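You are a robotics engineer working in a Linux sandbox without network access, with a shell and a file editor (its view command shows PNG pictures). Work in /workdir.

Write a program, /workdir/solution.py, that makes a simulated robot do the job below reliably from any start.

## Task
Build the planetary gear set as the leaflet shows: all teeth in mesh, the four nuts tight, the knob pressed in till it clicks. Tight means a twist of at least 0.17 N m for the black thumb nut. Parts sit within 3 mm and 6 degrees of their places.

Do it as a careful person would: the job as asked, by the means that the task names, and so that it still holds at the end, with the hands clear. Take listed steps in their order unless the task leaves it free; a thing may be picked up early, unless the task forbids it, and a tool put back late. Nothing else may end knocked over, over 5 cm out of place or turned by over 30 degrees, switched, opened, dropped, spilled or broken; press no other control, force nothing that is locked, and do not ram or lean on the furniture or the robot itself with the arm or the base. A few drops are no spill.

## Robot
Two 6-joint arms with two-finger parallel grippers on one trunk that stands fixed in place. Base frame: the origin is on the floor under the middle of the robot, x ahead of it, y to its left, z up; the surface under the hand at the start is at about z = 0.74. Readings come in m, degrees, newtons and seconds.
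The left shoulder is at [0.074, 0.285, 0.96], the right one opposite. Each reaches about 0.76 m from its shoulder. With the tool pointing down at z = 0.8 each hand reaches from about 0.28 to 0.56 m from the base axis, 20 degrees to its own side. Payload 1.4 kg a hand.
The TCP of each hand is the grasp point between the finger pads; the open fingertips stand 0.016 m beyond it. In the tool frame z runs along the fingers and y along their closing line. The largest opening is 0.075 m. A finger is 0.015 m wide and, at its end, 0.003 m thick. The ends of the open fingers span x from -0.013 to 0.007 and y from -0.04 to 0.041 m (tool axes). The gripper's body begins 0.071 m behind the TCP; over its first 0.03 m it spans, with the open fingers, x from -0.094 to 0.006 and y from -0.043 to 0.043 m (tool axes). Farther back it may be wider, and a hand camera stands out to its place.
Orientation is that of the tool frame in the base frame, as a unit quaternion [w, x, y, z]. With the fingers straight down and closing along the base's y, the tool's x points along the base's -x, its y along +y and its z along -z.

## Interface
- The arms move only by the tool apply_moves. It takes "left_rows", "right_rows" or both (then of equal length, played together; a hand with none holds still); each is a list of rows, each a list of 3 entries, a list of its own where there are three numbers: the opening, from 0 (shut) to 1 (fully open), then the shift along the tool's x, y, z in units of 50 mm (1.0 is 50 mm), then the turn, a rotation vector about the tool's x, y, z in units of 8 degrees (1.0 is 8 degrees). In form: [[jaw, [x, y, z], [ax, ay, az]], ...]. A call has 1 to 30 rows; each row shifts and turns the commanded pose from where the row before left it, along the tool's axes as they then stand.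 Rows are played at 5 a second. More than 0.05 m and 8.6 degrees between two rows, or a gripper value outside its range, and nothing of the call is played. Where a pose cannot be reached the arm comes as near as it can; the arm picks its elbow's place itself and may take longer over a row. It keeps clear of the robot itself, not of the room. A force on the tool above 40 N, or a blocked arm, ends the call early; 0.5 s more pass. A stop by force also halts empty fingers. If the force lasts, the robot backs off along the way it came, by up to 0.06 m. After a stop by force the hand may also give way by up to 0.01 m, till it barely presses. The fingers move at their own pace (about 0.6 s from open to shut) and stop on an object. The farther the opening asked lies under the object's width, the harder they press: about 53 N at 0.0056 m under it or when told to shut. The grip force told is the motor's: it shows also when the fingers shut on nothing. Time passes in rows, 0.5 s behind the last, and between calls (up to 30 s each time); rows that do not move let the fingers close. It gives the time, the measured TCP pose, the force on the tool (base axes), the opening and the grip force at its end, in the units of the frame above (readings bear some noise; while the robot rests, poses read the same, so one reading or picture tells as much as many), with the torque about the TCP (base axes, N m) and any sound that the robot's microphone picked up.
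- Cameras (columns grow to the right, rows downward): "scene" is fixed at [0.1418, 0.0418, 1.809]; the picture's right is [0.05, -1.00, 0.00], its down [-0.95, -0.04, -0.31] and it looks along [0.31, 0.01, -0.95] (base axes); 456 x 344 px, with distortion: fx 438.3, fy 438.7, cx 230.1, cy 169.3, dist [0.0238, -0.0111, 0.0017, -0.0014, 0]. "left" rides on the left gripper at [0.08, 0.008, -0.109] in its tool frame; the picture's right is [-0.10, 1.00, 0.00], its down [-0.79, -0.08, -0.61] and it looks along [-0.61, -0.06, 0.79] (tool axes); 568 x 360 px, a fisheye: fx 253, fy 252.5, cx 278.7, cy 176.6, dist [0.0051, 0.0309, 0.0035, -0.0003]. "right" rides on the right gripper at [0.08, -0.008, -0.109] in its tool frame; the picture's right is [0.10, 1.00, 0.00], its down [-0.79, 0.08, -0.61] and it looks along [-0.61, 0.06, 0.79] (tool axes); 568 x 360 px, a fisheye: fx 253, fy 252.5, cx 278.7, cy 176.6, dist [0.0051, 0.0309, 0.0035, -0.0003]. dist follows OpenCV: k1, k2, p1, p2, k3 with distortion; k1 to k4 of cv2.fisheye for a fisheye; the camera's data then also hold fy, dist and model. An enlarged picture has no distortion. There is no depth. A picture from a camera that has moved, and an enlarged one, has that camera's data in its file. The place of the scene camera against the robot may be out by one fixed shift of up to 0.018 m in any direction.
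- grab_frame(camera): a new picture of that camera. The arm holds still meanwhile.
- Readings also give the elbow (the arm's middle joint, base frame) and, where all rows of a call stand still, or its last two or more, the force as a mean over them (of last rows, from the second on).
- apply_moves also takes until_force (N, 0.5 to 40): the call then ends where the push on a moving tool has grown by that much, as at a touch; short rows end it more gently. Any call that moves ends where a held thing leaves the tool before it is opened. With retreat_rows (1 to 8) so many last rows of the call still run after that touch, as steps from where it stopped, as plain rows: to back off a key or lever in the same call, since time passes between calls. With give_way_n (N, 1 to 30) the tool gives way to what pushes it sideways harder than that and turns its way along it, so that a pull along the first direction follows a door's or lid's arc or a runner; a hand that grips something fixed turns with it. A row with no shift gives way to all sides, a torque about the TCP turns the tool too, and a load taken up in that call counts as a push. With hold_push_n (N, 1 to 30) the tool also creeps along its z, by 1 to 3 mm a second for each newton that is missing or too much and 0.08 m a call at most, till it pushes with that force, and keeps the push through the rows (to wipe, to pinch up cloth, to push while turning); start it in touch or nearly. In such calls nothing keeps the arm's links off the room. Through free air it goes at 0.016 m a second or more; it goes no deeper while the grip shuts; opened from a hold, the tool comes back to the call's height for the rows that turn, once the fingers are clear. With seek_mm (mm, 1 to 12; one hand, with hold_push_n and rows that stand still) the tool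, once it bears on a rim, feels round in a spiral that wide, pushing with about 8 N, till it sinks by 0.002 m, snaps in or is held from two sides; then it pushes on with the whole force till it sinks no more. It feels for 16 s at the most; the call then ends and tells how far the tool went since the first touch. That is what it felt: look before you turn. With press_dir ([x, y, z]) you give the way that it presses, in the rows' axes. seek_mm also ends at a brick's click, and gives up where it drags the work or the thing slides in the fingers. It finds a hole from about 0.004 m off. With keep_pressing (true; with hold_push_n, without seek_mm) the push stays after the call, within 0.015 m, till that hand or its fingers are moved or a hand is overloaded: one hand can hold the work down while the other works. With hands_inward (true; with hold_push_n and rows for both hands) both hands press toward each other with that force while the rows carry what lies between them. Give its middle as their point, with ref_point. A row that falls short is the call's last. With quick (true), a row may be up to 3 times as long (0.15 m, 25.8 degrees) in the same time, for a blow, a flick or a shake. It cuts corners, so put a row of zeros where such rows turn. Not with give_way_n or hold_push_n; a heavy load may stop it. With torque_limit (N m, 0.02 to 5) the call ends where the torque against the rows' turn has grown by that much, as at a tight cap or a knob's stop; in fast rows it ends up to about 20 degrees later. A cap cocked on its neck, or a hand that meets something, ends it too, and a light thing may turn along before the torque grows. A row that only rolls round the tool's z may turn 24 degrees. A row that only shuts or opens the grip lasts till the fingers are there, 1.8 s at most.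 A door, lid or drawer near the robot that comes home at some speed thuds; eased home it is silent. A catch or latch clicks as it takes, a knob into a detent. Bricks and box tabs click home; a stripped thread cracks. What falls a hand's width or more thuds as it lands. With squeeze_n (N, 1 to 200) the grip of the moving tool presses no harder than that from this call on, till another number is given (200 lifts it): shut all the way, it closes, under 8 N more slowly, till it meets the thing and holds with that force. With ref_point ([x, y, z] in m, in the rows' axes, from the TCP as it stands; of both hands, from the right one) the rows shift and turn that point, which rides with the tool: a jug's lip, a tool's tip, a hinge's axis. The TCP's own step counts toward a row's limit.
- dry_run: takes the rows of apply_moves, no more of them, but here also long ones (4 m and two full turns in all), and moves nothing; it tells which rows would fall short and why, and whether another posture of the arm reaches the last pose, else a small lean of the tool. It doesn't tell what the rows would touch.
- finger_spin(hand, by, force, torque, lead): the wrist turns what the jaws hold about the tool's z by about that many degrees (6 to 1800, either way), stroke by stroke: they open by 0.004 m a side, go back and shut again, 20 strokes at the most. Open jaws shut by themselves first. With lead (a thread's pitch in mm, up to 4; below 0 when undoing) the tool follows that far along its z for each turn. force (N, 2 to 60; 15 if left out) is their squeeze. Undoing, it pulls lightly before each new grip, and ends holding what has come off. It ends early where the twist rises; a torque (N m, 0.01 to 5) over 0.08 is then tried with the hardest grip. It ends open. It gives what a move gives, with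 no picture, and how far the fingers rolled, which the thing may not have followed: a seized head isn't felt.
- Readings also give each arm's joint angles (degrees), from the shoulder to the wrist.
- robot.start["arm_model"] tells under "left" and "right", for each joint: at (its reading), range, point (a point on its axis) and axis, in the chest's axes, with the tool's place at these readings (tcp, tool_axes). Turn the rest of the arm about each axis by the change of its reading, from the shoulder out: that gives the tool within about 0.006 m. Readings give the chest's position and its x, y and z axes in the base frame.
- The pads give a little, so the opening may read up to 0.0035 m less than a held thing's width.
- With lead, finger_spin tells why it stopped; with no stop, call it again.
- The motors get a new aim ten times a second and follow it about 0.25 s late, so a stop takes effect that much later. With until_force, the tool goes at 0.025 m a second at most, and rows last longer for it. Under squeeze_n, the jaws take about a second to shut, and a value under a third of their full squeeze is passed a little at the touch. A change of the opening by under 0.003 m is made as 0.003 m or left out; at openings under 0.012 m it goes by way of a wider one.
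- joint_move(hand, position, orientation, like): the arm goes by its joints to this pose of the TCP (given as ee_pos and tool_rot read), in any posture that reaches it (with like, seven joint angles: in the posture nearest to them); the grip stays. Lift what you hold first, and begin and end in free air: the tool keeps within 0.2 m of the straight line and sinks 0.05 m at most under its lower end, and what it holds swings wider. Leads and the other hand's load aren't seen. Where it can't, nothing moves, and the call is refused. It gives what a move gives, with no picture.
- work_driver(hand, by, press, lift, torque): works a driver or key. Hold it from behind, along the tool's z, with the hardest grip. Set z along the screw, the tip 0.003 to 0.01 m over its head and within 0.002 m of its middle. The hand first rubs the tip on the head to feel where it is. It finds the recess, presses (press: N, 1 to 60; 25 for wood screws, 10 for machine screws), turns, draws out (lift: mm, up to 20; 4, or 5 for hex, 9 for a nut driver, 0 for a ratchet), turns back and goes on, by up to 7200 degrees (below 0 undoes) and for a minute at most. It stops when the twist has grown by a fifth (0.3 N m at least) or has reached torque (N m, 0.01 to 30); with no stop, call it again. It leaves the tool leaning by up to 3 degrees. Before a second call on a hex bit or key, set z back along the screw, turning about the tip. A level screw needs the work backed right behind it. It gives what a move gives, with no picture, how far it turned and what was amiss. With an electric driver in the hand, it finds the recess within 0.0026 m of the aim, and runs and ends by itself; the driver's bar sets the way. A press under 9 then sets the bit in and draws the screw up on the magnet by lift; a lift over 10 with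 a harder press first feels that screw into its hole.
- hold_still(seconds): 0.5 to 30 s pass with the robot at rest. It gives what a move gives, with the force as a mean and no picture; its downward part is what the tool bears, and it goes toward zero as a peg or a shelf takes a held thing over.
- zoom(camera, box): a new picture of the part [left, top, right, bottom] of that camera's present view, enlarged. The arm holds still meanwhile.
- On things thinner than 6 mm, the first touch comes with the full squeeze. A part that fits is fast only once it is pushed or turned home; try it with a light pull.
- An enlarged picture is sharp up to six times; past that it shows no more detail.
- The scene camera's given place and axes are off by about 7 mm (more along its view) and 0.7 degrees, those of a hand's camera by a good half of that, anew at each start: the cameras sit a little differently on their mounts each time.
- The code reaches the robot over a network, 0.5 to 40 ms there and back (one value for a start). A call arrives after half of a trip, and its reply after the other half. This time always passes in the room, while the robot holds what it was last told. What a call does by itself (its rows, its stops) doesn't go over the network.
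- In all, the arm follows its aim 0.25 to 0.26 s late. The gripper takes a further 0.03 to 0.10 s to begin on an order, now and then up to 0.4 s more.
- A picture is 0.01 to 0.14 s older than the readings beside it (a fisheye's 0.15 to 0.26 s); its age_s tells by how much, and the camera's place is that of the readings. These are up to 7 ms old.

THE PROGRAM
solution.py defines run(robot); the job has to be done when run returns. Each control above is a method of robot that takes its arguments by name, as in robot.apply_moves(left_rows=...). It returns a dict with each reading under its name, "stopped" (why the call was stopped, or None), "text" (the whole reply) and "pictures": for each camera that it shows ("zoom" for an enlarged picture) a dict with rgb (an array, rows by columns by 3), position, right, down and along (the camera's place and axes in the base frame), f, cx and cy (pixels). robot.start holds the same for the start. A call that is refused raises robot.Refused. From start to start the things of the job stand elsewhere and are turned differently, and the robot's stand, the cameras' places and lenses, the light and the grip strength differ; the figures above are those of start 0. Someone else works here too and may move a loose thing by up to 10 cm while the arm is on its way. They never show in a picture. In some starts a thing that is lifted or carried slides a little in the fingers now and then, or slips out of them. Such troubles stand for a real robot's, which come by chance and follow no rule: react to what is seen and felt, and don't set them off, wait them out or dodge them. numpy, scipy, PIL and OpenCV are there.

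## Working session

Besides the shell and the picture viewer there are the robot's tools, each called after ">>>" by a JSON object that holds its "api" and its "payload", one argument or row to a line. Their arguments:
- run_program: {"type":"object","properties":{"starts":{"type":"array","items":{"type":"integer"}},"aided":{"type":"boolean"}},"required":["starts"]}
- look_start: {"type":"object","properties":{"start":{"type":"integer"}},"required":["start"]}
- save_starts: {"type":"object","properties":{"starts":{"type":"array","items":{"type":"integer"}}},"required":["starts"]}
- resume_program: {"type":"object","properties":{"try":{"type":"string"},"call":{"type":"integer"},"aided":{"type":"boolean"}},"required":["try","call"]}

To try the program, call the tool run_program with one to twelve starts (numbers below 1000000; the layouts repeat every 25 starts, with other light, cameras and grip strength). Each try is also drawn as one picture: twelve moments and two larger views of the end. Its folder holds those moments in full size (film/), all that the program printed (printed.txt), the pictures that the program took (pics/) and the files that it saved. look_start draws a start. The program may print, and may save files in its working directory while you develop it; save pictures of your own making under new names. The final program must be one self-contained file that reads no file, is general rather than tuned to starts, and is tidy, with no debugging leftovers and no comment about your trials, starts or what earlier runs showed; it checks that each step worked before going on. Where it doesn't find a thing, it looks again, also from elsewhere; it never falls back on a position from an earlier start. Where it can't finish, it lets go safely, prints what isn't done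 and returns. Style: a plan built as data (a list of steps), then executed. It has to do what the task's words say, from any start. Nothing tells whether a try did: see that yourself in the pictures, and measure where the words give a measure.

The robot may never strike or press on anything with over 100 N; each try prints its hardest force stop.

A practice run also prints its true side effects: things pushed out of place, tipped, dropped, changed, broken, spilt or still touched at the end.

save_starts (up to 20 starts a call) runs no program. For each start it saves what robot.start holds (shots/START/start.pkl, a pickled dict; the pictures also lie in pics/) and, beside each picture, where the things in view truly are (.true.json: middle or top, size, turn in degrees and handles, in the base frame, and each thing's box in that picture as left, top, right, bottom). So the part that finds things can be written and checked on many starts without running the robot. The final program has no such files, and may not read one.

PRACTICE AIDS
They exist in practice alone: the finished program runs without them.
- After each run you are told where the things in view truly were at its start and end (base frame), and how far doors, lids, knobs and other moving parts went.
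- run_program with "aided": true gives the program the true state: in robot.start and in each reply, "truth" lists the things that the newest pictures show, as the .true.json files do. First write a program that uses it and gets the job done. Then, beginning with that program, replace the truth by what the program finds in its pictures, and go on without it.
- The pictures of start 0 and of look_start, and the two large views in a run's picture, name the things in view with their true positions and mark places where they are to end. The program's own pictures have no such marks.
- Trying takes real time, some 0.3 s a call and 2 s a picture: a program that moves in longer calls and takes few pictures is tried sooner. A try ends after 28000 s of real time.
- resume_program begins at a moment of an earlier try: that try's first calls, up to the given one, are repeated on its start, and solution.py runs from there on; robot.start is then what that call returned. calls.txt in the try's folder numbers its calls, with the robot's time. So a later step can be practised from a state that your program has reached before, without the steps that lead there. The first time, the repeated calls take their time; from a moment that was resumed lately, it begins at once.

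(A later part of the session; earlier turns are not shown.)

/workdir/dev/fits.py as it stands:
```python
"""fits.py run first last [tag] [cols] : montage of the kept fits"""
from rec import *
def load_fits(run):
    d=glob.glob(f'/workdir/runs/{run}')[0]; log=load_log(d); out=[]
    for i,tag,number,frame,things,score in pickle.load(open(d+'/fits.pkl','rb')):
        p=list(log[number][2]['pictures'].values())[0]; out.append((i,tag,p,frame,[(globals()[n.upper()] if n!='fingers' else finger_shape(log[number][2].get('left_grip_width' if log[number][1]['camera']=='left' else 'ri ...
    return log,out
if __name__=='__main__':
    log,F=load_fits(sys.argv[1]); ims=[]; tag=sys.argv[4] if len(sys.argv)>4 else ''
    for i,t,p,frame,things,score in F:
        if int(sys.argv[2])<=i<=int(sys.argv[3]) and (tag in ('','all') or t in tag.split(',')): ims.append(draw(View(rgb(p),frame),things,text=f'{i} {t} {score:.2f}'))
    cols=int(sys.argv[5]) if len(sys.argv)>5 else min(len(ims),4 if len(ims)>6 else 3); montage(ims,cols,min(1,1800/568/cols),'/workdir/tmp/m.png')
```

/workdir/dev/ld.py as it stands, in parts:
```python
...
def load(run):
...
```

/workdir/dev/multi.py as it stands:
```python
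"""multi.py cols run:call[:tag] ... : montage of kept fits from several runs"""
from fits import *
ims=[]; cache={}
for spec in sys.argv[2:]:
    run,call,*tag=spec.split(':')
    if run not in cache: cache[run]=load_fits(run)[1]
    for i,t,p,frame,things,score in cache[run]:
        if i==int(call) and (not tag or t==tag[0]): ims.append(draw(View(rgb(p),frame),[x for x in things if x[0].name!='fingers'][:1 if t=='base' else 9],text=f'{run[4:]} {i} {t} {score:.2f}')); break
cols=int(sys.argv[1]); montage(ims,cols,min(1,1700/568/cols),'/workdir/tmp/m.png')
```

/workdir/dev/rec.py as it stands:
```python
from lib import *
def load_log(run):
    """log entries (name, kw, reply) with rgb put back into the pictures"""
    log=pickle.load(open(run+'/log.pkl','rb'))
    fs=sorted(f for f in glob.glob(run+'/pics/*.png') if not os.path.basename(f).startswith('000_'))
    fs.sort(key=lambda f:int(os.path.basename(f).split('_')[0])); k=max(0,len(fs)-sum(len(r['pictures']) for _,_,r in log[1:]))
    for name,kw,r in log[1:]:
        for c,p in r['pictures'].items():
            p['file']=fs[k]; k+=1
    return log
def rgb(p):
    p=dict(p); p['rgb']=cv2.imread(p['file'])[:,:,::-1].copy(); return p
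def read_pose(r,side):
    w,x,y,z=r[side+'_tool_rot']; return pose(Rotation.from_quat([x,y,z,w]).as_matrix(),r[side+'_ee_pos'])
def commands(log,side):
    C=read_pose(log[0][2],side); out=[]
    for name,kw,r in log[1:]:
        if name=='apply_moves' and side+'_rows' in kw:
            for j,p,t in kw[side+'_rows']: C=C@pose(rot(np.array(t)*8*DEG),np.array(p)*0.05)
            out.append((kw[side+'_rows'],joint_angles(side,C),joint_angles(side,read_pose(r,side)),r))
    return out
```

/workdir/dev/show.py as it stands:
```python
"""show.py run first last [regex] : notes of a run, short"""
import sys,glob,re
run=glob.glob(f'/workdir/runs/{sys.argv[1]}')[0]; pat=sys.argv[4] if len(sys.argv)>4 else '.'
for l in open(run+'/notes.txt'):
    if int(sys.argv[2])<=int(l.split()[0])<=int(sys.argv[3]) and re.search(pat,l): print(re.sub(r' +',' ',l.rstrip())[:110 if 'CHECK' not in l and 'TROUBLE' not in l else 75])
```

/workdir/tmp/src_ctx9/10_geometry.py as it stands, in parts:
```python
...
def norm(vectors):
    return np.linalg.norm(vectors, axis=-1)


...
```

>>> {"api": "run_program", "payload": {
  "starts": [51,60,67,70,71,66,73,74,55,69,53,58],
  "aided": true
}}

```text
start 51: the program ran to its end; ended at 2094 s after 986 calls; force stops 0; side effects: none; picture: runs/036_start51/film.png
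truly, at the start (base frame, m): gear base middle [0.525, 0.148, 0.769], turned 57.0 degrees; ring gear middle [0.502, 0.564, 0.754], turned 79.0 degrees; sun gear middle [0.456, 0.337, 0.758], turned 1.0 degrees; cross bridge middle [0.507, 0.421, 0.751], turned -9.0 degrees; brass bushing middle [0.475, -0.085, 0.759], turned -56.0 degrees; planet gear middle [0.596, -0.013, 0.757], turned -91.0 degrees; brass bushing middle [0.505, 0.019, 0.759], turned 22.0 degrees; planet gear middle [0.527, -0.085, 0.758], turned 100.0 degrees; brass bushing middle [0.523, -0.037, 0.759], turned -112.0 degrees; planet gear middle [0.533, -0.226, 0.758], turned 22.0 degrees; brass bushing middle [0.547, -0.278, 0.753], turned 10.0 degrees; planet gear middle [0.441, -0.21, 0.758], turned -137.0 degrees; black thumb nut middle [0.597, -0.23, 0.75], turned 156.0 degrees; black thumb nut middle [0.449, -0.05, 0.753], turned 93.0 degrees; black thumb nut middle [0.418, -0.279, 0.75], turned -159.0 degrees; black thumb nut middle [0.459, -0.144, 0.753], turned 96.0 degrees
truly, at the end (base frame, m): gear base middle [0.29, 0.048, 0.769], turned 0.0 degrees; ring gear middle [0.29, 0.048, 0.762], turned -75.0 degrees; sun gear middle [0.291, 0.048, 0.766], turned -46.0 degrees; cross bridge middle [0.291, 0.049, 0.785], turned -90.0 degrees; planet gear middle [0.265, 0.023, 0.766], turned -149.0 degrees; brass bushing middle [0.316, 0.074, 0.767], turned 56.0 degrees; planet gear middle [0.316, 0.074, 0.766], turned 121.0 degrees; planet gear middle [0.265, 0.073, 0.766], turned 1.0 degrees; planet gear middle [0.316, 0.023, 0.766], turned -149.0 degrees; black thumb nut middle [0.265, 0.023, 0.797], turned 144.0 degrees; black thumb nut middle [0.316, 0.023, 0.797], turned 82.0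 degrees; black thumb nut middle [0.265, 0.074, 0.797], turned -43.0 degrees; black thumb nut middle [0.316, 0.074, 0.797], turned 85.0 degrees; drive knob middle [0.291, 0.048, 0.796], turned -102.0 degrees; orange t-shirt middle [0.512, -0.425, 0.776], its own corners (two of the hem, then the upper outer ends) [[0.518, -0.505, 0.745], [0.508, -0.432, 0.745], [0.61, -0.375, 0.745], [0.436, -0.481, 0.745]], the middle of its top edge [0.534, -0.341, 0.749], 20% lying open; ring gear board middle [0.495, 0.421, 0.748], turned -89.0 degrees
Trying again, as the nut is not where it was.
left []
calls 987 wall 4047 cpu 307

start 60: the program ran to its end; ended at 1797 s after 881 calls; force stops 0; side effects: none; picture: runs/036_start60/film.png
truly, at the start (base frame, m): gear base middle [0.585, 0.05, 0.769], turned -90.0 degrees; ring gear middle [0.542, 0.428, 0.754], turned 11.0 degrees; sun gear middle [0.499, 0.201, 0.758], turned 73.0 degrees; cross bridge middle [0.595, 0.253, 0.751], turned -100.0 degrees; brass bushing middle [0.57, -0.128, 0.759], turned 26.0 degrees; planet gear middle [0.602, -0.066, 0.757], turned 148.0 degrees; brass bushing middle [0.512, -0.244, 0.759], turned 145.0 degrees; planet gear middle [0.624, -0.201, 0.758], turned -94.0 degrees; brass bushing middle [0.481, -0.232, 0.759], turned -73.0 degrees; planet gear middle [0.493, -0.137, 0.758], turned -139.0 degrees; brass bushing middle [0.532, -0.087, 0.759], turned 87.0 degrees; planet gear middle [0.645, -0.373, 0.756], turned 82.0 degrees; black thumb nut middle [0.473, -0.298, 0.753], turned -118.0 degrees; black thumb nut middle [0.488, -0.05, 0.751], turned 171.0 degrees; black thumb nut middle [0.538, -0.292, 0.753], turned 81.0 degrees; black thumb nut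 middle [0.511, -0.377, 0.75], turned 117.0 degrees
truly, at the end (base frame, m): gear base middle [0.286, 0.0, 0.769], turned -105.0 degrees; ring gear middle [0.286, 0.0, 0.762], turned -121.0 degrees; sun gear middle [0.286, 0.0, 0.766], turned 30.0 degrees; cross bridge middle [0.286, 0.0, 0.785], turned 164.0 degrees; brass bushing middle [0.304, -0.031, 0.767], turned 117.0 degrees; planet gear middle [0.269, 0.031, 0.766], turned -106.0 degrees; planet gear middle [0.255, -0.018, 0.766], turned -75.0 degrees; planet gear middle [0.318, 0.017, 0.768], turned -107.0 degrees; brass bushing middle [0.255, -0.017, 0.767], turned -163.0 degrees; planet gear middle [0.304, -0.032, 0.766], turned 162.0 degrees; black thumb nut middle [0.317, 0.018, 0.797], turned -64.0 degrees; black thumb nut middle [0.268, 0.031, 0.797], turned -121.0 degrees; black thumb nut middle [0.304, -0.031, 0.797], turned 164.0 degrees; black thumb nut middle [0.255, -0.018, 0.797], turned 137.0 degrees; drive knob middle [0.286, 0.0, 0.796], turned -99.0 degrees; orange t-shirt middle [0.561, -0.526, 0.776], its own corners (two of the hem, then the upper outer ends) [[0.564, -0.606, 0.745], [0.557, -0.533, 0.745], [0.66, -0.479, 0.745], [0.483, -0.58, 0.745]], the middle of its top edge [0.585, -0.443, 0.749], 20% lying open
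Trying again, as the planet was not gripped.
left []
calls 882 wall 3221 cpu 272

start 67: the program ran to its end; ended at 1811 s after 886 calls; force stops 0; side effects: none; picture: runs/036_start67/film.png
truly, at the start (base frame, m): gear base middle [0.512, 0.099, 0.769], turned -78.0 degrees; ring gear middle [0.427, 0.482, 0.754], turned 106.0 degrees; sun gear middle [0.591, 0.456, 0.757], turned 154.0 degrees; cross bridge middle [0.537, 0.313, 0.751], turned -88.0 degrees; brass bushing middle [0.461, -0.243, 0.759], turned -107.0 degrees; planet gear middle [0.543, -0.056, 0.758], turned -50.0 degrees; brass bushing middle [0.474, -0.131, 0.759], turned -159.0 degrees; planet gear middle [0.555, -0.134, 0.758], turned -79.0 degrees; brass bushing middle [0.493, -0.097, 0.759], turned 76.0 degrees; planet gear middle [0.514, -0.229, 0.758], turned 79.0 degrees; brass bushing middle [0.532, -0.344, 0.746], turned 0.0 degrees; planet gear middle [0.595, -0.321, 0.756], turned -13.0 degrees; black thumb nut middle [0.451, -0.025, 0.753], turned 119.0 degrees; black thumb nut middle [0.433, -0.134, 0.753], turned -90.0 degrees; black thumb nut middle [0.495, -0.329, 0.748], turned 143.0 degrees; black thumb nut middle [0.567, -0.263, 0.753], turned -147.0 degrees
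truly, at the end (base frame, m): gear base middle [0.291, 0.002, 0.769], turned -41.0 degrees; ring gear middle [0.291, 0.002, 0.762], turned 48.0 degrees; sun gear middle [0.291, 0.002, 0.766], turned 50.0 degrees; cross bridge middle [0.291, 0.003, 0.785], turned 138.0 degrees; planet gear middle [0.289, 0.038, 0.766], turned 152.0 degrees; planet gear middle [0.293, -0.034, 0.766], turned -87.0 degrees; brass bushing middle [0.255, 0.0, 0.767], turned 28.0 degrees; planet gear middle [0.326, 0.005, 0.766], turned 92.0 degrees; planet gear middle [0.255, 0.0, 0.766], turned 62.0 degrees; black thumb nut middle [0.289, 0.038, 0.797], turned 132.0 degrees; black thumb nut middle [0.327, 0.004, 0.797], turned -65.0 degrees; black thumb nut middle [0.255, 0.0, 0.797], turned 146.0 degrees; black thumb nut middle [0.293, -0.034, 0.797], turned -88.0 degrees; drive knob middle [0.291, 0.002, 0.796], turned -7.0 degrees; orange t-shirt middle [0.521, -0.479, 0.776], its own corners (two of the hem, then the upper outer ends) [[0.523, -0.559, 0.745], [0.517, -0.486, 0.745], [0.621, -0.434, 0.745], [0.442, -0.531, 0.745]], the middle of its top edge [0.547, -0.396, 0.749], 21% lying open; ring gear board middle [0.492, 0.386, 0.748], turned -88.0 degrees
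Trying again, as the planet was not gripped.
left []
calls 887 wall 3643 cpu 280

start 70: the program ran to its end; ended at 5726 s after 2099 calls; force stops 0; side effects: none; picture: runs/036_start70/film.png
truly, at the start (base frame, m): gear base middle [0.523, 0.089, 0.769], turned -88.0 degrees; ring gear middle [0.472, 0.508, 0.754], turned -122.0 degrees; sun gear middle [0.404, 0.224, 0.756], turned 128.0 degrees; cross bridge middle [0.55, 0.337, 0.751], turned 168.0 degrees; brass bushing middle [0.535, -0.09, 0.759], turned -119.0 degrees; planet gear middle [0.595, -0.054, 0.757], turned -3.0 degrees; brass bushing middle [0.495, -0.022, 0.759], turned 54.0 degrees; planet gear middle [0.548, -0.218, 0.758], turned 8.0 degrees; brass bushing middle [0.544, -0.174, 0.759], turned -41.0 degrees; planet gear middle [0.439, -0.226, 0.758], turned 70.0 degrees; brass bushing middle [0.448, -0.281, 0.759], turned -127.0 degrees; planet gear middle [0.533, -0.285, 0.758], turned -47.0 degrees; black thumb nut middle [0.452, -0.044, 0.753], turned -155.0 degrees; black thumb nut middle [0.467, -0.154, 0.753], turned 71.0 degrees; black thumb nut middle [0.467, -0.092, 0.753], turned -77.0 degrees; black thumb nut middle [0.42, -0.345, 0.751], turned 1.0 degrees
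truly, at the end (base frame, m): gear base middle [0.306, 0.003, 0.769], turned -131.0 degrees; ring gear middle [0.307, 0.003, 0.762], turned 165.0 degrees; sun gear middle [0.306, 0.003, 0.766], turned 31.0 degrees; cross bridge middle [0.306, 0.003, 0.785], turned 48.0 degrees; planet gear middle [0.342, 0.006, 0.766], turned 81.0 degrees; planet gear middle [0.271, 0.001, 0.766], turned 113.0 degrees; planet gear middle [0.304, 0.039, 0.766], turned -159.0 degrees; planet gear middle [0.309, -0.033, 0.766], turned 144.0 degrees; black thumb nut middle [0.304, 0.039, 0.797], turned -46.0 degrees; black thumb nut middle [0.309, -0.032, 0.797], turned 156.0 degrees; black thumb nut middle [0.271, 0.001, 0.797], turned -17.0 degrees; drive knob middle [0.427, 0.317, 0.758], turned -25.0 degrees; orange t-shirt middle [0.511, -0.476, 0.776], its own corners (two of the hem, then the upper outer ends) [[0.517, -0.555, 0.745], [0.508, -0.483, 0.745], [0.609, -0.426, 0.745], [0.435, -0.532, 0.745]], the middle of its top edge [0.533, -0.392, 0.749], 20% lying open; ring gear board middle [0.505, 0.367, 0.748], turned -89.0 degrees; laundry bin middle [0.521, -0.479, 0.782], turned 1.0 degrees; planet gear board middle [0.457, -0.187, 0.747], turned -54.0 degrees
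Trying again, as no nut was found.
Trying again, as no nut was found.
Trying again, as no nut was found.
Trying again, as no nut was found.
Trying again, as no nut was found.
Trying again, as no nut was found.
Trying again, as no nut was found.
Trying again, as no nut was found.
Trying again, as no nut was found.
Trying again, as no nut was found.
left ['nut', 'knob']
calls 2099 wall 8521 cpu 2947

start 71: the program ran to its end; ended at 1986 s after 899 calls; force stops 0; side effects: none; picture: runs/036_start71/film.png
truly, at the start (base frame, m): gear base middle [0.523, 0.118, 0.769], turned -92.0 degrees; ring gear middle [0.554, 0.48, 0.754], turned 173.0 degrees; sun gear middle [0.419, 0.239, 0.758], turned -52.0 degrees; cross bridge middle [0.537, 0.295, 0.751], turned -90.0 degrees; brass bushing middle [0.506, -0.317, 0.759], turned -89.0 degrees; planet gear middle [0.58, -0.01, 0.756], turned -164.0 degrees; brass bushing middle [0.46, -0.021, 0.759], turned 146.0 degrees; planet gear middle [0.495, -0.089, 0.758], turned 72.0 degrees; brass bushing middle [0.49, -0.014, 0.753], turned -145.0 degrees; planet gear middle [0.6, -0.207, 0.756], turned 38.0 degrees; brass bushing middle [0.428, -0.188, 0.759], turned -175.0 degrees; planet gear middle [0.593, -0.319, 0.756], turned -54.0 degrees; black thumb nut middle [0.563, -0.139, 0.753], turned 83.0 degrees; black thumb nut middle [0.437, -0.33, 0.75], turned -6.0 degrees; black thumb nut middle [0.535, -0.179, 0.753], turned 167.0 degrees; black thumb nut middle [0.447, -0.149, 0.753], turned -24.0 degrees
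truly, at the end (base frame, m): gear base middle [0.279, 0.017, 0.769], turned -123.0 degrees; ring gear middle [0.28, 0.017, 0.762], turned 64.0 degrees; sun gear middle [0.279, 0.017, 0.766], turned -117.0 degrees; cross bridge middle [0.279, 0.018, 0.785], turned -123.0 degrees; planet gear middle [0.272, 0.052, 0.766], turned -146.0 degrees; planet gear middle [0.314, 0.024, 0.766], turned 125.0 degrees; planet gear middle [0.286, -0.018, 0.766], turned 66.0 degrees; planet gear middle [0.244, 0.01, 0.766], turned 65.0 degrees; black thumb nut middle [0.244, 0.01, 0.797], turned -106.0 degrees; black thumb nut middle [0.287, -0.018, 0.797], turned -22.0 degrees; black thumb nut middle [0.272, 0.052, 0.797], turned -47.0 degrees; black thumb nut middle [0.315, 0.024, 0.797], turned 43.0 degrees; drive knob middle [0.279, 0.017, 0.796], turned 128.0 degrees; orange t-shirt middle [0.511, -0.475, 0.776], its own corners (two of the hem, then the upper outer ends) [[0.515, -0.554, 0.745], [0.507, -0.482, 0.745], [0.609, -0.426, 0.745], [0.433, -0.529, 0.745]], the middle of its top edge [0.534, -0.391, 0.749], 20% lying open; ring gear board middle [0.495, 0.37, 0.748], turned -90.0 degrees; laundry bin middle [0.52, -0.478, 0.782], turned -1.0 degrees
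left []
calls 900 wall 3956 cpu 311

start 66: the program ran to its end; ended at 2181 s after 1012 calls; force stops 0; side effects: none; picture: runs/036_start66/film.png
truly, at the start (base frame, m): gear base middle [0.506, 0.158, 0.769], turned -102.0 degrees; ring gear middle [0.548, 0.496, 0.754], turned 95.0 degrees; sun gear middle [0.443, 0.351, 0.758], turned 70.0 degrees; cross bridge middle [0.537, 0.345, 0.751], turned -90.0 degrees; brass bushing middle [0.499, -0.03, 0.759], turned -114.0 degrees; planet gear middle [0.561, 0.018, 0.758], turned -62.0 degrees; brass bushing middle [0.461, -0.125, 0.759], turned 39.0 degrees; planet gear middle [0.546, -0.085, 0.758], turned -79.0 degrees; brass bushing middle [0.496, -0.071, 0.759], turned 155.0 degrees; planet gear middle [0.523, -0.21, 0.758], turned 1.0 degrees; brass bushing middle [0.601, -0.255, 0.746], turned 90.0 degrees; planet gear middle [0.465, 0.029, 0.758], turned -95.0 degrees; black thumb nut middle [0.457, -0.033, 0.753], turned -90.0 degrees; black thumb nut middle [0.413, 0.037, 0.75], turned -106.0 degrees; black thumb nut middle [0.518, -0.153, 0.753], turned -150.0 degrees; black thumb nut middle [0.424, -0.228, 0.753], turned -90.0 degrees
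truly, at the end (base frame, m): gear base middle [0.3, 0.058, 0.769], turned -146.0 degrees; ring gear middle [0.3, 0.058, 0.762], turned 54.0 degrees; sun gear middle [0.3, 0.058, 0.766], turned -29.0 degrees; cross bridge middle [0.299, 0.058, 0.785], turned 124.0 degrees; planet gear middle [0.293, 0.023, 0.766], turned -40.0 degrees; brass bushing middle [0.335, 0.05, 0.767], turned 19.0 degrees; planet gear middle [0.265, 0.065, 0.766], turned 19.0 degrees; brass bushing middle [0.307, 0.093, 0.767], turned -132.0 degrees; planet gear middle [0.307, 0.093, 0.766], turned 50.0 degrees; planet gear middle [0.335, 0.051, 0.766], turned -69.0 degrees; black thumb nut middle [0.264, 0.064, 0.797], turned -9.0 degrees; black thumb nut middle [0.335, 0.051, 0.797], turned -45.0 degrees; black thumb nut middle [0.293, 0.022, 0.797], turned -37.0 degrees; black thumb nut middle [0.307, 0.093, 0.797], turned -103.0 degrees; drive knob middle [0.3, 0.058, 0.796], turned -146.0 degrees; ring gear board middle [0.492, 0.422, 0.748], turned -90.0 degrees
Trying again, as the knob is not in its place.
left []
calls 1013 wall 4342 cpu 285

start 73: the program ran to its end; ended at 1714 s after 824 calls; force stops 0; side effects: none; picture: runs/036_start73/film.png
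truly, at the start (base frame, m): gear base middle [0.5, 0.05, 0.769], turned -90.0 degrees; ring gear middle [0.587, 0.457, 0.753], turned 177.0 degrees; sun gear middle [0.44, 0.188, 0.758], turned -128.0 degrees; cross bridge middle [0.555, 0.301, 0.751], turned 58.0 degrees; brass bushing middle [0.474, -0.19, 0.759], turned -102.0 degrees; planet gear middle [0.441, -0.076, 0.757], turned 75.0 degrees; brass bushing middle [0.476, -0.379, 0.759], turned 148.0 degrees; planet gear middle [0.558, -0.191, 0.758], turned -76.0 degrees; brass bushing middle [0.502, -0.098, 0.759], turned 42.0 degrees; planet gear middle [0.577, -0.251, 0.758], turned -1.0 degrees; brass bushing middle [0.441, -0.356, 0.759], turned 146.0 degrees; planet gear middle [0.54, -0.316, 0.758], turned 80.0 degrees; black thumb nut middle [0.46, -0.27, 0.753], turned 92.0 degrees; black thumb nut middle [0.598, -0.11, 0.748], turned 48.0 degrees; black thumb nut middle [0.481, -0.339, 0.753], turned 140.0 degrees; black thumb nut middle [0.592, -0.061, 0.747], turned -163.0 degrees
truly, at the end (base frame, m): gear base middle [0.295, -0.009, 0.769], turned -129.0 degrees; ring gear middle [0.295, -0.009, 0.762], turned -168.0 degrees; sun gear middle [0.295, -0.008, 0.766], turned 165.0 degrees; cross bridge middle [0.295, -0.008, 0.785], turned -40.0 degrees; planet gear middle [0.331, -0.005, 0.766], turned -20.0 degrees; planet gear middle [0.26, -0.012, 0.766], turned 71.0 degrees; brass bushing middle [0.299, -0.044, 0.767], turned 91.0 degrees; planet gear middle [0.298, -0.044, 0.766], turned 100.0 degrees; planet gear middle [0.292, 0.027, 0.766], turned 161.0 degrees; black thumb nut middle [0.331, -0.005, 0.797], turned 152.0 degrees; black thumb nut middle [0.299, -0.044, 0.797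], turned 87.0 degrees; black thumb nut middle [0.292, 0.027, 0.797], turned -158.0 degrees; black thumb nut middle [0.26, -0.012, 0.797], turned -149.0 degrees; drive knob middle [0.295, -0.008, 0.796], turned 42.0 degrees; ring gear board middle [0.51, 0.324, 0.748], turned -97.0 degrees; orange t-shirt middle [0.51, -0.529, 0.776], its own corners (two of the hem, then the upper outer ends) [[0.516, -0.608, 0.745], [0.507, -0.536, 0.745], [0.608, -0.478, 0.745], [0.434, -0.584, 0.745]], the middle of its top edge [0.532, -0.444, 0.749], 20% lying open
left []
calls 825 wall 3385 cpu 274

start 74: the program ran to its end; ended at 1807 s after 869 calls; force stops 0; side effects: none; picture: runs/036_start74/film.png
truly, at the start (base frame, m): gear base middle [0.551, 0.061, 0.769], turned -4.0 degrees; ring gear middle [0.617, 0.417, 0.754], turned -98.0 degrees; sun gear middle [0.476, 0.383, 0.758], turned 3.0 degrees; cross bridge middle [0.51, 0.261, 0.751], turned -135.0 degrees; brass bushing middle [0.48, -0.139, 0.759], turned 146.0 degrees; planet gear middle [0.611, -0.08, 0.758], turned -20.0 degrees; brass bushing middle [0.528, -0.128, 0.759], turned 80.0 degrees; planet gear middle [0.643, -0.201, 0.756], turned -45.0 degrees; brass bushing middle [0.512, -0.256, 0.759], turned -85.0 degrees; planet gear middle [0.525, -0.336, 0.758], turned 111.0 degrees; brass bushing middle [0.448, -0.379, 0.753], turned 71.0 degrees; planet gear middle [0.617, -0.346, 0.758], turned -107.0 degrees; black thumb nut middle [0.477, -0.065, 0.753], turned 7.0 degrees; black thumb nut middle [0.475, -0.173, 0.753], turned -90.0 degrees; black thumb nut middle [0.505, -0.211, 0.753], turned -83.0 degrees; black thumb nut middle [0.582, -0.231, 0.753], turned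 -139.0 degrees
truly, at the end (base frame, m): gear base middle [0.284, 0.032, 0.769], turned -30.0 degrees; ring gear middle [0.284, 0.032, 0.762], turned 132.0 degrees; sun gear middle [0.285, 0.032, 0.766], turned -67.0 degrees; cross bridge middle [0.284, 0.032, 0.785], turned 149.0 degrees; planet gear middle [0.25, 0.023, 0.766], turned -39.0 degrees; planet gear middle [0.293, -0.002, 0.766], turned -9.0 degrees; planet gear middle [0.319, 0.041, 0.766], turned 173.0 degrees; planet gear middle [0.276, 0.067, 0.766], turned -128.0 degrees; black thumb nut middle [0.275, 0.067, 0.797], turned 42.0 degrees; black thumb nut middle [0.319, 0.041, 0.797], turned -64.0 degrees; black thumb nut middle [0.25, 0.023, 0.797], turned -63.0 degrees; black thumb nut middle [0.294, -0.003, 0.797], turned -162.0 degrees; drive knob middle [0.285, 0.032, 0.796], turned -156.0 degrees; orange t-shirt middle [0.561, -0.523, 0.776], its own corners (two of the hem, then the upper outer ends) [[0.566, -0.602, 0.745], [0.557, -0.53, 0.745], [0.659, -0.473, 0.745], [0.484, -0.578, 0.745]], the middle of its top edge [0.583, -0.439, 0.749], 20% lying open; ring gear board middle [0.534, 0.342, 0.748], turned -88.0 degrees; laundry bin middle [0.57, -0.526, 0.782], turned 0.0 degrees
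left []
calls 870 wall 3700 cpu 228

start 55: the program ran to its end; ended at 1997 s after 966 calls; force stops 0; side effects: none; picture: runs/036_start55/film.png
truly, at the start (base frame, m): gear base middle [0.5, 0.0, 0.769], turned -90.0 degrees; ring gear middle [0.52, 0.386, 0.754], turned -69.0 degrees; sun gear middle [0.449, 0.131, 0.758], turned -129.0 degrees; cross bridge middle [0.535, 0.2, 0.751], turned -92.0 degrees; brass bushing middle [0.481, -0.221, 0.759], turned 21.0 degrees; planet gear middle [0.582, -0.126, 0.758], turned -138.0 degrees; brass bushing middle [0.428, -0.136, 0.759], turned -77.0 degrees; planet gear middle [0.578, -0.19, 0.758], turned 175.0 degrees; brass bushing middle [0.516, -0.098, 0.746], turned 178.0 degrees; planet gear middle [0.555, -0.306, 0.758], turned -68.0 degrees; brass bushing middle [0.489, -0.256, 0.759], turned 35.0 degrees; planet gear middle [0.547, -0.405, 0.758], turned 55.0 degrees; black thumb nut middle [0.441, -0.231, 0.753], turned 111.0 degrees; black thumb nut middle [0.488, -0.439, 0.751], turned -166.0 degrees; black thumb nut middle [0.443, -0.332, 0.753], turned -5.0 degrees; black thumb nut middle [0.406, -0.429, 0.748], turned -171.0 degrees
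truly, at the end (base frame, m): gear base middle [0.286, 0.024, 0.769], turned -100.0 degrees; ring gear middle [0.286, 0.024, 0.762], turned -90.0 degrees; sun gear middle [0.286, 0.024, 0.766], turned -161.0 degrees; cross bridge middle [0.285, 0.024, 0.785], turned 169.0 degrees; brass bushing middle [0.266, 0.053, 0.767], turned 116.0 degrees; planet gear middle [0.306, -0.006, 0.766], turned -115.0 degrees; brass bushing middle [0.315, 0.044, 0.767], turned -25.0 degrees; planet gear middle [0.257, 0.003, 0.766], turned -55.0 degrees; brass bushing middle [0.306, -0.006, 0.767], turned 50.0 degrees; planet gear middle [0.315, 0.044, 0.766], turned 6.0 degrees; brass bushing middle [0.256, 0.004, 0.767], turned 58.0 degrees; planet gear middle [0.265, 0.053, 0.766], turned 96.0 degrees; black thumb nut middle [0.316, 0.044, 0.797], turned 159.0 degrees; black thumb nut middle [0.306, -0.006, 0.797], turned 147.0 degrees; black thumb nut middle [0.265, 0.053, 0.797], turned 67.0 degrees; black thumb nut middle [0.256, 0.003, 0.797], turned -160.0 degrees
Trying again, as the bushing is not where it was.
left []
calls 967 wall 3704 cpu 276

start 69: the program ran to its end; ended at 2191 s after 988 calls; force stops 0; side effects: none; picture: runs/036_start69/film.png
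truly, at the start (base frame, m): gear base middle [0.481, 0.01, 0.769], turned -94.0 degrees; ring gear middle [0.552, 0.418, 0.753], turned -92.0 degrees; sun gear middle [0.424, 0.185, 0.758], turned -94.0 degrees; cross bridge middle [0.508, 0.226, 0.751], turned -166.0 degrees; brass bushing middle [0.472, -0.339, 0.759], turned -125.0 degrees; planet gear middle [0.451, -0.249, 0.758], turned 77.0 degrees; brass bushing middle [0.402, -0.112, 0.753], turned 13.0 degrees; planet gear middle [0.579, -0.228, 0.758], turned 76.0 degrees; brass bushing middle [0.495, -0.134, 0.759], turned 37.0 degrees; planet gear middle [0.584, -0.312, 0.758], turned -76.0 degrees; brass bushing middle [0.459, -0.44, 0.746], turned -2.0 degrees; planet gear middle [0.595, -0.399, 0.757], turned 31.0 degrees; black thumb nut middle [0.428, -0.19, 0.753], turned 129.0 degrees; black thumb nut middle [0.509, -0.252, 0.753], turned -86.0 degrees; black thumb nut middle [0.433, -0.306, 0.753], turned -90.0 degrees; black thumb nut middle [0.51, -0.308, 0.753], turned 112.0 degrees
truly, at the end (base frame, m): gear base middle [0.297, 0.023, 0.769], turned -85.0 degrees; ring gear middle [0.296, 0.023, 0.762], turned 122.0 degrees; sun gear middle [0.296, 0.023, 0.766], turned -106.0 degrees; cross bridge middle [0.296, 0.024, 0.785], turned -175.0 degrees; planet gear middle [0.319, 0.051, 0.766], turned 131.0 degrees; planet gear middle [0.273, -0.004, 0.766], turned 131.0 degrees; planet gear middle [0.269, 0.046, 0.766], turned 41.0 degrees; planet gear middle [0.323, 0.001, 0.767], turned 71.0 degrees; black thumb nut middle [0.32, 0.051, 0.797], turned 171.0 degrees; black thumb nut middle [0.274, -0.004, 0.797], turned -22.0 degrees; black thumb nut middle [0.269, 0.046, 0.797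], turned 2.0 degrees; black thumb nut middle [0.324, 0.0, 0.797], turned 168.0 degrees; drive knob middle [0.296, 0.023, 0.796], turned -144.0 degrees; ring gear board middle [0.483, 0.289, 0.748], turned -94.0 degrees; planet gear board middle [0.495, -0.27, 0.747], turned -90.0 degrees; orange t-shirt middle [0.511, -0.572, 0.776], its own corners (two of the hem, then the upper outer ends) [[0.516, -0.651, 0.745], [0.507, -0.579, 0.745], [0.609, -0.522, 0.745], [0.434, -0.627, 0.745]], the middle of its top edge [0.534, -0.488, 0.749], 21% lying open
Trying again, as the bridge is not where it was.
Trying again, as the nut could not be lined up.
left []
calls 989 wall 4553 cpu 275

start 53: the program ran to its end; ended at 1903 s after 957 calls; force stops 0; side effects: none; picture: runs/036_start53/film.png
truly, at the start (base frame, m): gear base middle [0.485, 0.043, 0.769], turned -86.0 degrees; ring gear middle [0.509, 0.467, 0.754], turned 128.0 degrees; sun gear middle [0.439, 0.21, 0.758], turned -88.0 degrees; cross bridge middle [0.56, 0.263, 0.751], turned 162.0 degrees; brass bushing middle [0.517, -0.356, 0.759], turned 3.0 degrees; planet gear middle [0.566, -0.073, 0.758], turned -179.0 degrees; brass bushing middle [0.609, -0.292, 0.746], turned 89.0 degrees; planet gear middle [0.538, -0.18, 0.758], turned -12.0 degrees; brass bushing middle [0.521, -0.308, 0.759], turned -91.0 degrees; planet gear middle [0.426, -0.18, 0.758], turned 47.0 degrees; brass bushing middle [0.461, -0.291, 0.759], turned -153.0 degrees; planet gear middle [0.577, -0.349, 0.758], turned -39.0 degrees; black thumb nut middle [0.432, -0.079, 0.753], turned -44.0 degrees; black thumb nut middle [0.477, -0.346, 0.753], turned 64.0 degrees; black thumb nut middle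 [0.482, -0.197, 0.753], turned 83.0 degrees; black thumb nut middle [0.433, -0.328, 0.753], turned -90.0 degrees
truly, at the end (base frame, m): gear base middle [0.304, 0.006, 0.769], turned -114.0 degrees; ring gear middle [0.304, 0.006, 0.762], turned 90.0 degrees; sun gear middle [0.304, 0.007, 0.766], turned -152.0 degrees; cross bridge middle [0.304, 0.007, 0.785], turned 67.0 degrees; planet gear middle [0.27, -0.007, 0.766], turned 120.0 degrees; planet gear middle [0.29, 0.04, 0.766], turned 120.0 degrees; planet gear middle [0.337, 0.02, 0.768], turned 90.0 degrees; planet gear middle [0.317, -0.027, 0.766], turned -59.0 degrees; black thumb nut middle [0.291, 0.04, 0.797], turned -29.0 degrees; black thumb nut middle [0.27, -0.007, 0.797], turned 137.0 degrees; black thumb nut middle [0.317, -0.027, 0.797], turned 140.0 degrees; black thumb nut middle [0.337, 0.019, 0.797], turned -40.0 degrees; drive knob middle [0.304, 0.007, 0.796], turned 39.0 degrees; orange t-shirt middle [0.511, -0.522, 0.776], its own corners (two of the hem, then the upper outer ends) [[0.515, -0.601, 0.745], [0.507, -0.529, 0.745], [0.609, -0.473, 0.745], [0.434, -0.577, 0.745]], the middle of its top edge [0.533, -0.438, 0.749], 21% lying open; ring gear board middle [0.486, 0.319, 0.748], turned -88.0 degrees; laundry bin middle [0.52, -0.525, 0.782], turned 0.0 degrees
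Trying again, as the bushing has left the fingers.
Trying again, as the bushing is not where it was.
Trying again, as the bushing has left the fingers.
left []
calls 958 wall 3797 cpu 259

start 58: the program ran to its end; ended at 2005 s after 919 calls; force stops 0; side effects: none; picture: runs/036_start58/film.png
truly, at the start (base frame, m): gear base middle [0.54, 0.116, 0.769], turned -89.0 degrees; ring gear middle [0.426, 0.434, 0.754], turned -61.0 degrees; sun gear middle [0.415, 0.267, 0.758], turned -40.0 degrees; cross bridge middle [0.548, 0.296, 0.751], turned -88.0 degrees; brass bushing middle [0.438, -0.316, 0.759], turned 42.0 degrees; planet gear middle [0.572, -0.015, 0.757], turned -162.0 degrees; brass bushing middle [0.508, -0.053, 0.759], turned -72.0 degrees; planet gear middle [0.555, -0.134, 0.758], turned -79.0 degrees; brass bushing middle [0.473, -0.132, 0.759], turned -114.0 degrees; planet gear middle [0.519, -0.204, 0.758], turned 146.0 degrees; brass bushing middle [0.481, -0.1, 0.759], turned -58.0 degrees; planet gear middle [0.53, -0.281, 0.758], turned 42.0 degrees; black thumb nut middle [0.542, -0.08, 0.753], turned 91.0 degrees; black thumb nut middle [0.424, -0.013, 0.75], turned -153.0 degrees; black thumb nut middle [0.422, -0.21, 0.753], turned 33.0 degrees; black thumb nut middle [0.583, -0.198, 0.753], turned 127.0 degrees
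truly, at the end (base frame, m): gear base middle [0.315, 0.008, 0.769], turned -134.0 degrees; ring gear middle [0.315, 0.007, 0.762], turned -142.0 degrees; sun gear middle [0.316, 0.008, 0.766], turned -142.0 degrees; cross bridge middle [0.315, 0.008, 0.785], turned 136.0 degrees; planet gear middle [0.316, -0.028, 0.766], turned -82.0 degrees; brass bushing middle [0.316, -0.028, 0.767], turned -85.0 degrees; planet gear middle [0.279, 0.007, 0.766], turned -141.0 degrees; planet gear middle [0.351, 0.008, 0.766], turned 157.0 degrees; brass bushing middle [0.279, 0.007, 0.767], turned -86.0 degrees; planet gear middle [0.315, 0.043, 0.766], turned 99.0 degrees; black thumb nut middle [0.279, 0.007, 0.797], turned -131.0 degrees; black thumb nut middle [0.351, 0.008, 0.797], turned -164.0 degrees; black thumb nut middle [0.315, 0.044, 0.797], turned 95.0 degrees; black thumb nut middle [0.316, -0.028, 0.797], turned -78.0 degrees; drive knob middle [0.316, 0.008, 0.796], turned 148.0 degrees; orange t-shirt middle [0.511, -0.472, 0.776], its own corners (two of the hem, then the upper outer ends) [[0.515, -0.551, 0.745], [0.507, -0.479, 0.745], [0.609, -0.423, 0.745], [0.434, -0.527, 0.745]], the middle of its top edge [0.533, -0.388, 0.749], 21% lying open
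Trying again, as the bushing has left the fingers.
Trying again, as the planet is not in its place.
left []
calls 920 wall 4138 cpu 313
```

```bash
cd /workdir; grep -n "CHECK\|TROUBLE" runs/036_start70/notes.txt | tail -14 | cut -c1-60; python dev/show.py 036_start70 $(grep CHECK runs/036_start70/notes.txt | tail -1 | cut -d' ' -f1) 5000 | head -50; cat dev/moved.py | head -20
```

```text
396:565 CHECKPOINT 13 built ri(-1,0,z14) su(0,0,z14) br(0,0,
416:621 CHECKPOINT 13 built ri(0,1,z14) su(0,0,z14) br(0,0,z
432:643 CHECKPOINT 14 built ri(-1,1,z14) su(0,0,z14) br(0,0,
452:696 CHECKPOINT 14 built ri(-1,0,z14) su(0,0,z14) br(0,0,
480:824 TROUBLE no nut was found ri(-1,0,z14) su(0,0,z14) br
514:962 TROUBLE no nut was found ri(-1,0,z14) su(0,0,z14) br
549:1103 TROUBLE no nut was found ri(-1,0,z14) su(0,0,z14) b
583:1241 TROUBLE no nut was found ri(-1,0,z14) su(0,0,z14) b
619:1387 TROUBLE no nut was found ri(-1,0,z14) su(0,0,z14) b
657:1529 TROUBLE no nut was found ri(-1,0,z14) su(0,0,z14) b
692:1672 TROUBLE no nut was found ri(-1,0,z14) su(0,0,z14) b
730:1817 TROUBLE no nut was found ri(-1,0,z14) su(0,0,z14) b
764:1955 TROUBLE no nut was found ri(-1,0,z14) su(0,0,z14) b
797:2093 TROUBLE no nut was found ri(-1,0,z14) su(0,0,z14) b
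696 placed 0.74 [0.3 0.6 1.4 0.6 0.1 -14.2]
696 CHECKPOINT 14 built ri(-1,0,z14) su(0,0,z14) br(0,0,z40) bu(-1,-1,z14) 
696 STEP 14 nut
700 seen nut 0.39 tilt 85.41 [457.5 -356.2 757.6] moved [16.9 -4.2 5.1]
703 seen nut 0.35 tilt 101.66 [433.6 -351.2 757.7] moved [-7.0 0.8 5.2]
706 seen nut 0.34 tilt 79.20 [483.6 -351.4 756.3] moved [-2.8 -2.7 3.8]
709 seen nut 0.39 tilt 71.51 [461.3 -349.3 760.5] moved [-25.2 -0.6 8.0]
713 seen nut 0.39 tilt 108.17 [291.8 -128.0 757.4] moved [-2.0 -15.7 4.9]
716 seen nut 0.43 tilt 78.13 [288.9 -102.1 753.9] moved [-4.9 10.3 1.4]
720 seen nut 0.35 tilt 86.76 [315.8 103.2 765.7] moved [-5.9 3.5 13.2]
723 seen nut 0.40 tilt 77.34 [310.6 82.4 779.4] moved [-11.0 -17.3 26.9]
746 seen nut 0.45 tilt 93.18 [334.8 -71.9 751.5] moved [12.3 6.2 -1.0]
750 seen nut 0.34 tilt 74.17 [337.4 -64.9 766.5] moved [14.9 13.1 14.0]
754 seen nut 0.33 tilt 78.26 [282.4 224.6 754.7] moved [3.7 11.3 2.2]
757 seen nut 0.22 tilt 61.59 [296.1 225.9 754.9] moved [17.3 12.7 2.4]
761 seen nut 0.14 tilt 67.89 [386.9 -102.8 756.0] moved [-14.7 13.7 3.5]
765 seen nut 0.36 tilt 82.24 [421.1 -127.3 754.4] moved [19.5 -10.7 1.9]
769 seen nut 0.33 tilt 65.66 [262.3 103.9 754.3] moved [-14.0 -10.5 1.8]
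773 seen nut 0.30 tilt 105.68 [280.5 104.4 756.5] moved [4.2 -10.1 4.0]
796 seen nut 0.30 tilt 106.42 [257.3 100.9 804.9] moved [-26.2 10.7 52.4]
800 seen nut 0.46 tilt 103.37 [264.7 101.4 803.8] moved [-18.9 11.2 51.3]
801 seen nut 0.46 tilt 103.52 [264.7 101.5 802.8] moved [0.1 0.1 -1.0]
805 seen nut 0.14 tilt 76.48 [446.0 -67.5 756.6] moved [-6.8 19.6 4.1]
809 seen nut 0.34 tilt 82.15 [472.2 -96.4 754.3] moved [19.4 -9.4 1.8]
812 seen nut 0.34 tilt 75.92 [435.0 -351.1 757.0] moved [9.6 -14.6 4.5]
815 seen nut 0.38 tilt 43.84 [418.9 -335.4 756.5] moved [-6.5 1.1 4.0]
818 seen nut 0.34 tilt 86.49 [410.3 -354.7 753.6] moved [2.1 -2.0 1.1]
822 seen nut 0.51 tilt 45.68 [413.7 -334.7 758.3] moved [5.5 18.0 5.8]
823 seen nut 0.52 tilt 45.59 [413.8 -334.9 758.1] moved [0.1 -0.2 -0.2]
824 TROUBLE no nut was found ri(-1,0,z14) su(0,0,z14) br(0,0,z40) bu(-1,-1,
830 base 0.56 [2.3 0.9 1.1 0.3 0.1 -0.5]
833 base 0.53 [-0.3 0.0 0.9 0.4 0.3 0.0]
834 placed 0.12 [0.2 -0.2 -7.1 -1.8 1.2 -4.5]
836 base 0.57 [0.3 0.6 0.7 0.1 0.3 0.2]
837 placed 0.11 [-0.0 -0.1 -9.4 -0.5 -0.9 13.4]
839 base 0.42 [-0.3 -1.5 0.2 0.2 -0.0 0.1]
840 placed 0.18 [-0.4 0.1 0.9 -0.1 1.7 -3.1]
840 STEP 14 nut
843 seen nut 0.37 tilt 66.79 [401.0 -302.2 752.0] moved [9.2 -6.2 -0.5]
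847 seen nut 0.40 tilt 77.34 [400.1 -300.4 758.6] moved [8.4 -4.3 6.1]
850 seen nut 0.37 tilt 63.82 [370.6 -261.0 752.0] moved [14.9 -5.2 -0.5]
853 seen nut 0.36 tilt 73.69 [367.4 -258.7 758.0] moved [11.6 -2.8 5.5]
856 seen nut 0.34 tilt 60.19 [334.9 -217.8 755.4] moved [16.2 6.5 2.9]
860 seen nut 0.28 tilt 84.65 [324.9 -233.9 754.5] moved [6.1 -9.6 2.0]
863 seen nut 0.34 tilt 92.88 [518.1 -352.1 752.4] moved [-6.0 -15.3 -0.1]
866 seen nut 0.43 tilt 35.39 [499.8 -336.7 748.2] moved [-24.2 0.1 -4.3]
867 seen nut 0.41 tilt 35.40 [500.5 -336.4 748.3] moved [0.7 0.3 0.2]
892 seen nut 0.19 tilt 76.60 [485.1 -301.9 755.1] moved [12.9 -17.5 2.6]
895 seen nut 0.28 tilt 112.21 [477.3 -294.6 756.3] moved [5.1 -10.2 3.8]
898 seen nut 0.31 tilt 73.17 [202.4 -20.0 755.4] moved [0.8 9.8 2.9]
"""moved.py run: when things that are not held moved (aided runs)"""
from rec import *
log=pickle.load(open(glob.glob(f'/workdir/runs/{sys.argv[1]}')[0]+'/log.pkl','rb')); known=[]
for i,(name,kw,r) in enumerate(log):
    out=[]
    for t in r.get('truth') or []:
        c=np.array(t['centre']); same=[k for k in known if k[0]==t['name']]
        k=min(same,key=lambda k:norm(k[1]-c),default=None)
        if k is None or (i==0): known.append([t['name'],c]); continue
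        d=c-k[1]
        if norm(d)>0.004 and c[2]<0.775 and k[1][2]<0.775: out.append(f"{t['name'].split()[-2 if 'gear' in t['name'] else -1][:4]}({k[1][0]*1000:.0f},{k[1][1]*1000:.0f})+({d[0]*1000:.0f},{d[1]*1000:.0f})")
        k[1]=c
    if out and int(sys.argv[2])<=i<=int(sys.argv[3]): print(i,' '.join(out[:6]))Traceback (most recent call last):
  File "/workdir/dev/show.py", line 5, in <module>
    if int(sys.argv[2])<=int(l.split()[0])<=int(sys.argv[3]) and re.search(pat,l): print(re.sub(r' +',' ',l.rstrip())[:110 if 'CHECK' not in l and 'TROUBLE' not in l else 75])
                                                                                   ~~~~~^^^^^^^^^^^^^^^^^^^^^^^^^^^^^^^^^^^^^^^^^^^^^^^^^^^^^^^^^^^^^^^^^^^^^^^^^^^^^^^^^^^^^^^
BrokenPipeError: [Errno 32] Broken pipe
```

```bash
cd /workdir && cat > dev/track.py <<'EOF'
"""track.py run word a b: changes of the true places of things whose name has that word"""
import pickle,sys,numpy as np
log=pickle.load(open(f'/workdir/runs/{sys.argv[1]}/log.pkl','rb')); known=[]
for i,(n,kw,r) in enumerate(log):
    for t in r.get('truth') or []:
        if sys.argv[2] in t['name'] and int(sys.argv[3])<=i<=int(sys.argv[4]):
            c=np.array(t['centre'])
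            if c[2]<0.79 and not any(np.linalg.norm(c-k)<0.003 and abs(y-t['yaw'])<(3 if 'board' in t['name'] else 999) for k,y in known): known.append((c,t['yaw'])); print(i,t['name'],(c*1000).round(),'yaw',t['yaw'],'tilt',t.get('tilt'))
EOF
python dev/track.py 036_start70 nut 0 2100;  python dev/track.py 036_start70 "planet gear board" 0 2100; python dev/multi.py 4 036_start70:700 036_start70:703 036_start70:812 036_start70:815 036_start70:818 036_start70:823 036_start70:843 036_start70:866
```

```text
0 black thumb nut [452. -44. 753.] yaw -155.0 tilt 0
0 black thumb nut [ 467. -154.  753.] yaw 71.0 tilt 0
0 black thumb nut [467. -92. 753.] yaw -77.0 tilt 0
0 black thumb nut [ 420. -345.  751.] yaw 1.0 tilt 90
57 black thumb nut [322. -58. 753.] yaw -130.0 tilt 0
57 black thumb nut [ 381. -152.  753.] yaw 95.0 tilt 0
57 black thumb nut [355. -96. 753.] yaw -52.0 tilt 0
72 black thumb nut [ 349. -102.  753.] yaw -120.0 tilt 0
72 black thumb nut [ 423. -186.  753.] yaw 105.0 tilt 0
72 black thumb nut [ 388. -134.  753.] yaw -42.0 tilt 0
72 black thumb nut [ 608. -340.  752.] yaw -176.0 tilt 90
73 black thumb nut [ 722. -331.  752.] yaw 4.0 tilt 90
74 black thumb nut [ 842. -322.  752.] yaw -175.0 tilt 90
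75 black thumb nut [ 894. -318.  752.] yaw 5.0 tilt 90
474 black thumb nut [ 349. -102.  778.] yaw -120.0 tilt 0
548 black thumb nut [ 389. -134.  778.] yaw -43.0 tilt 0
631 black thumb nut [ 424. -188.  777.] yaw 106.0 tilt 1
```

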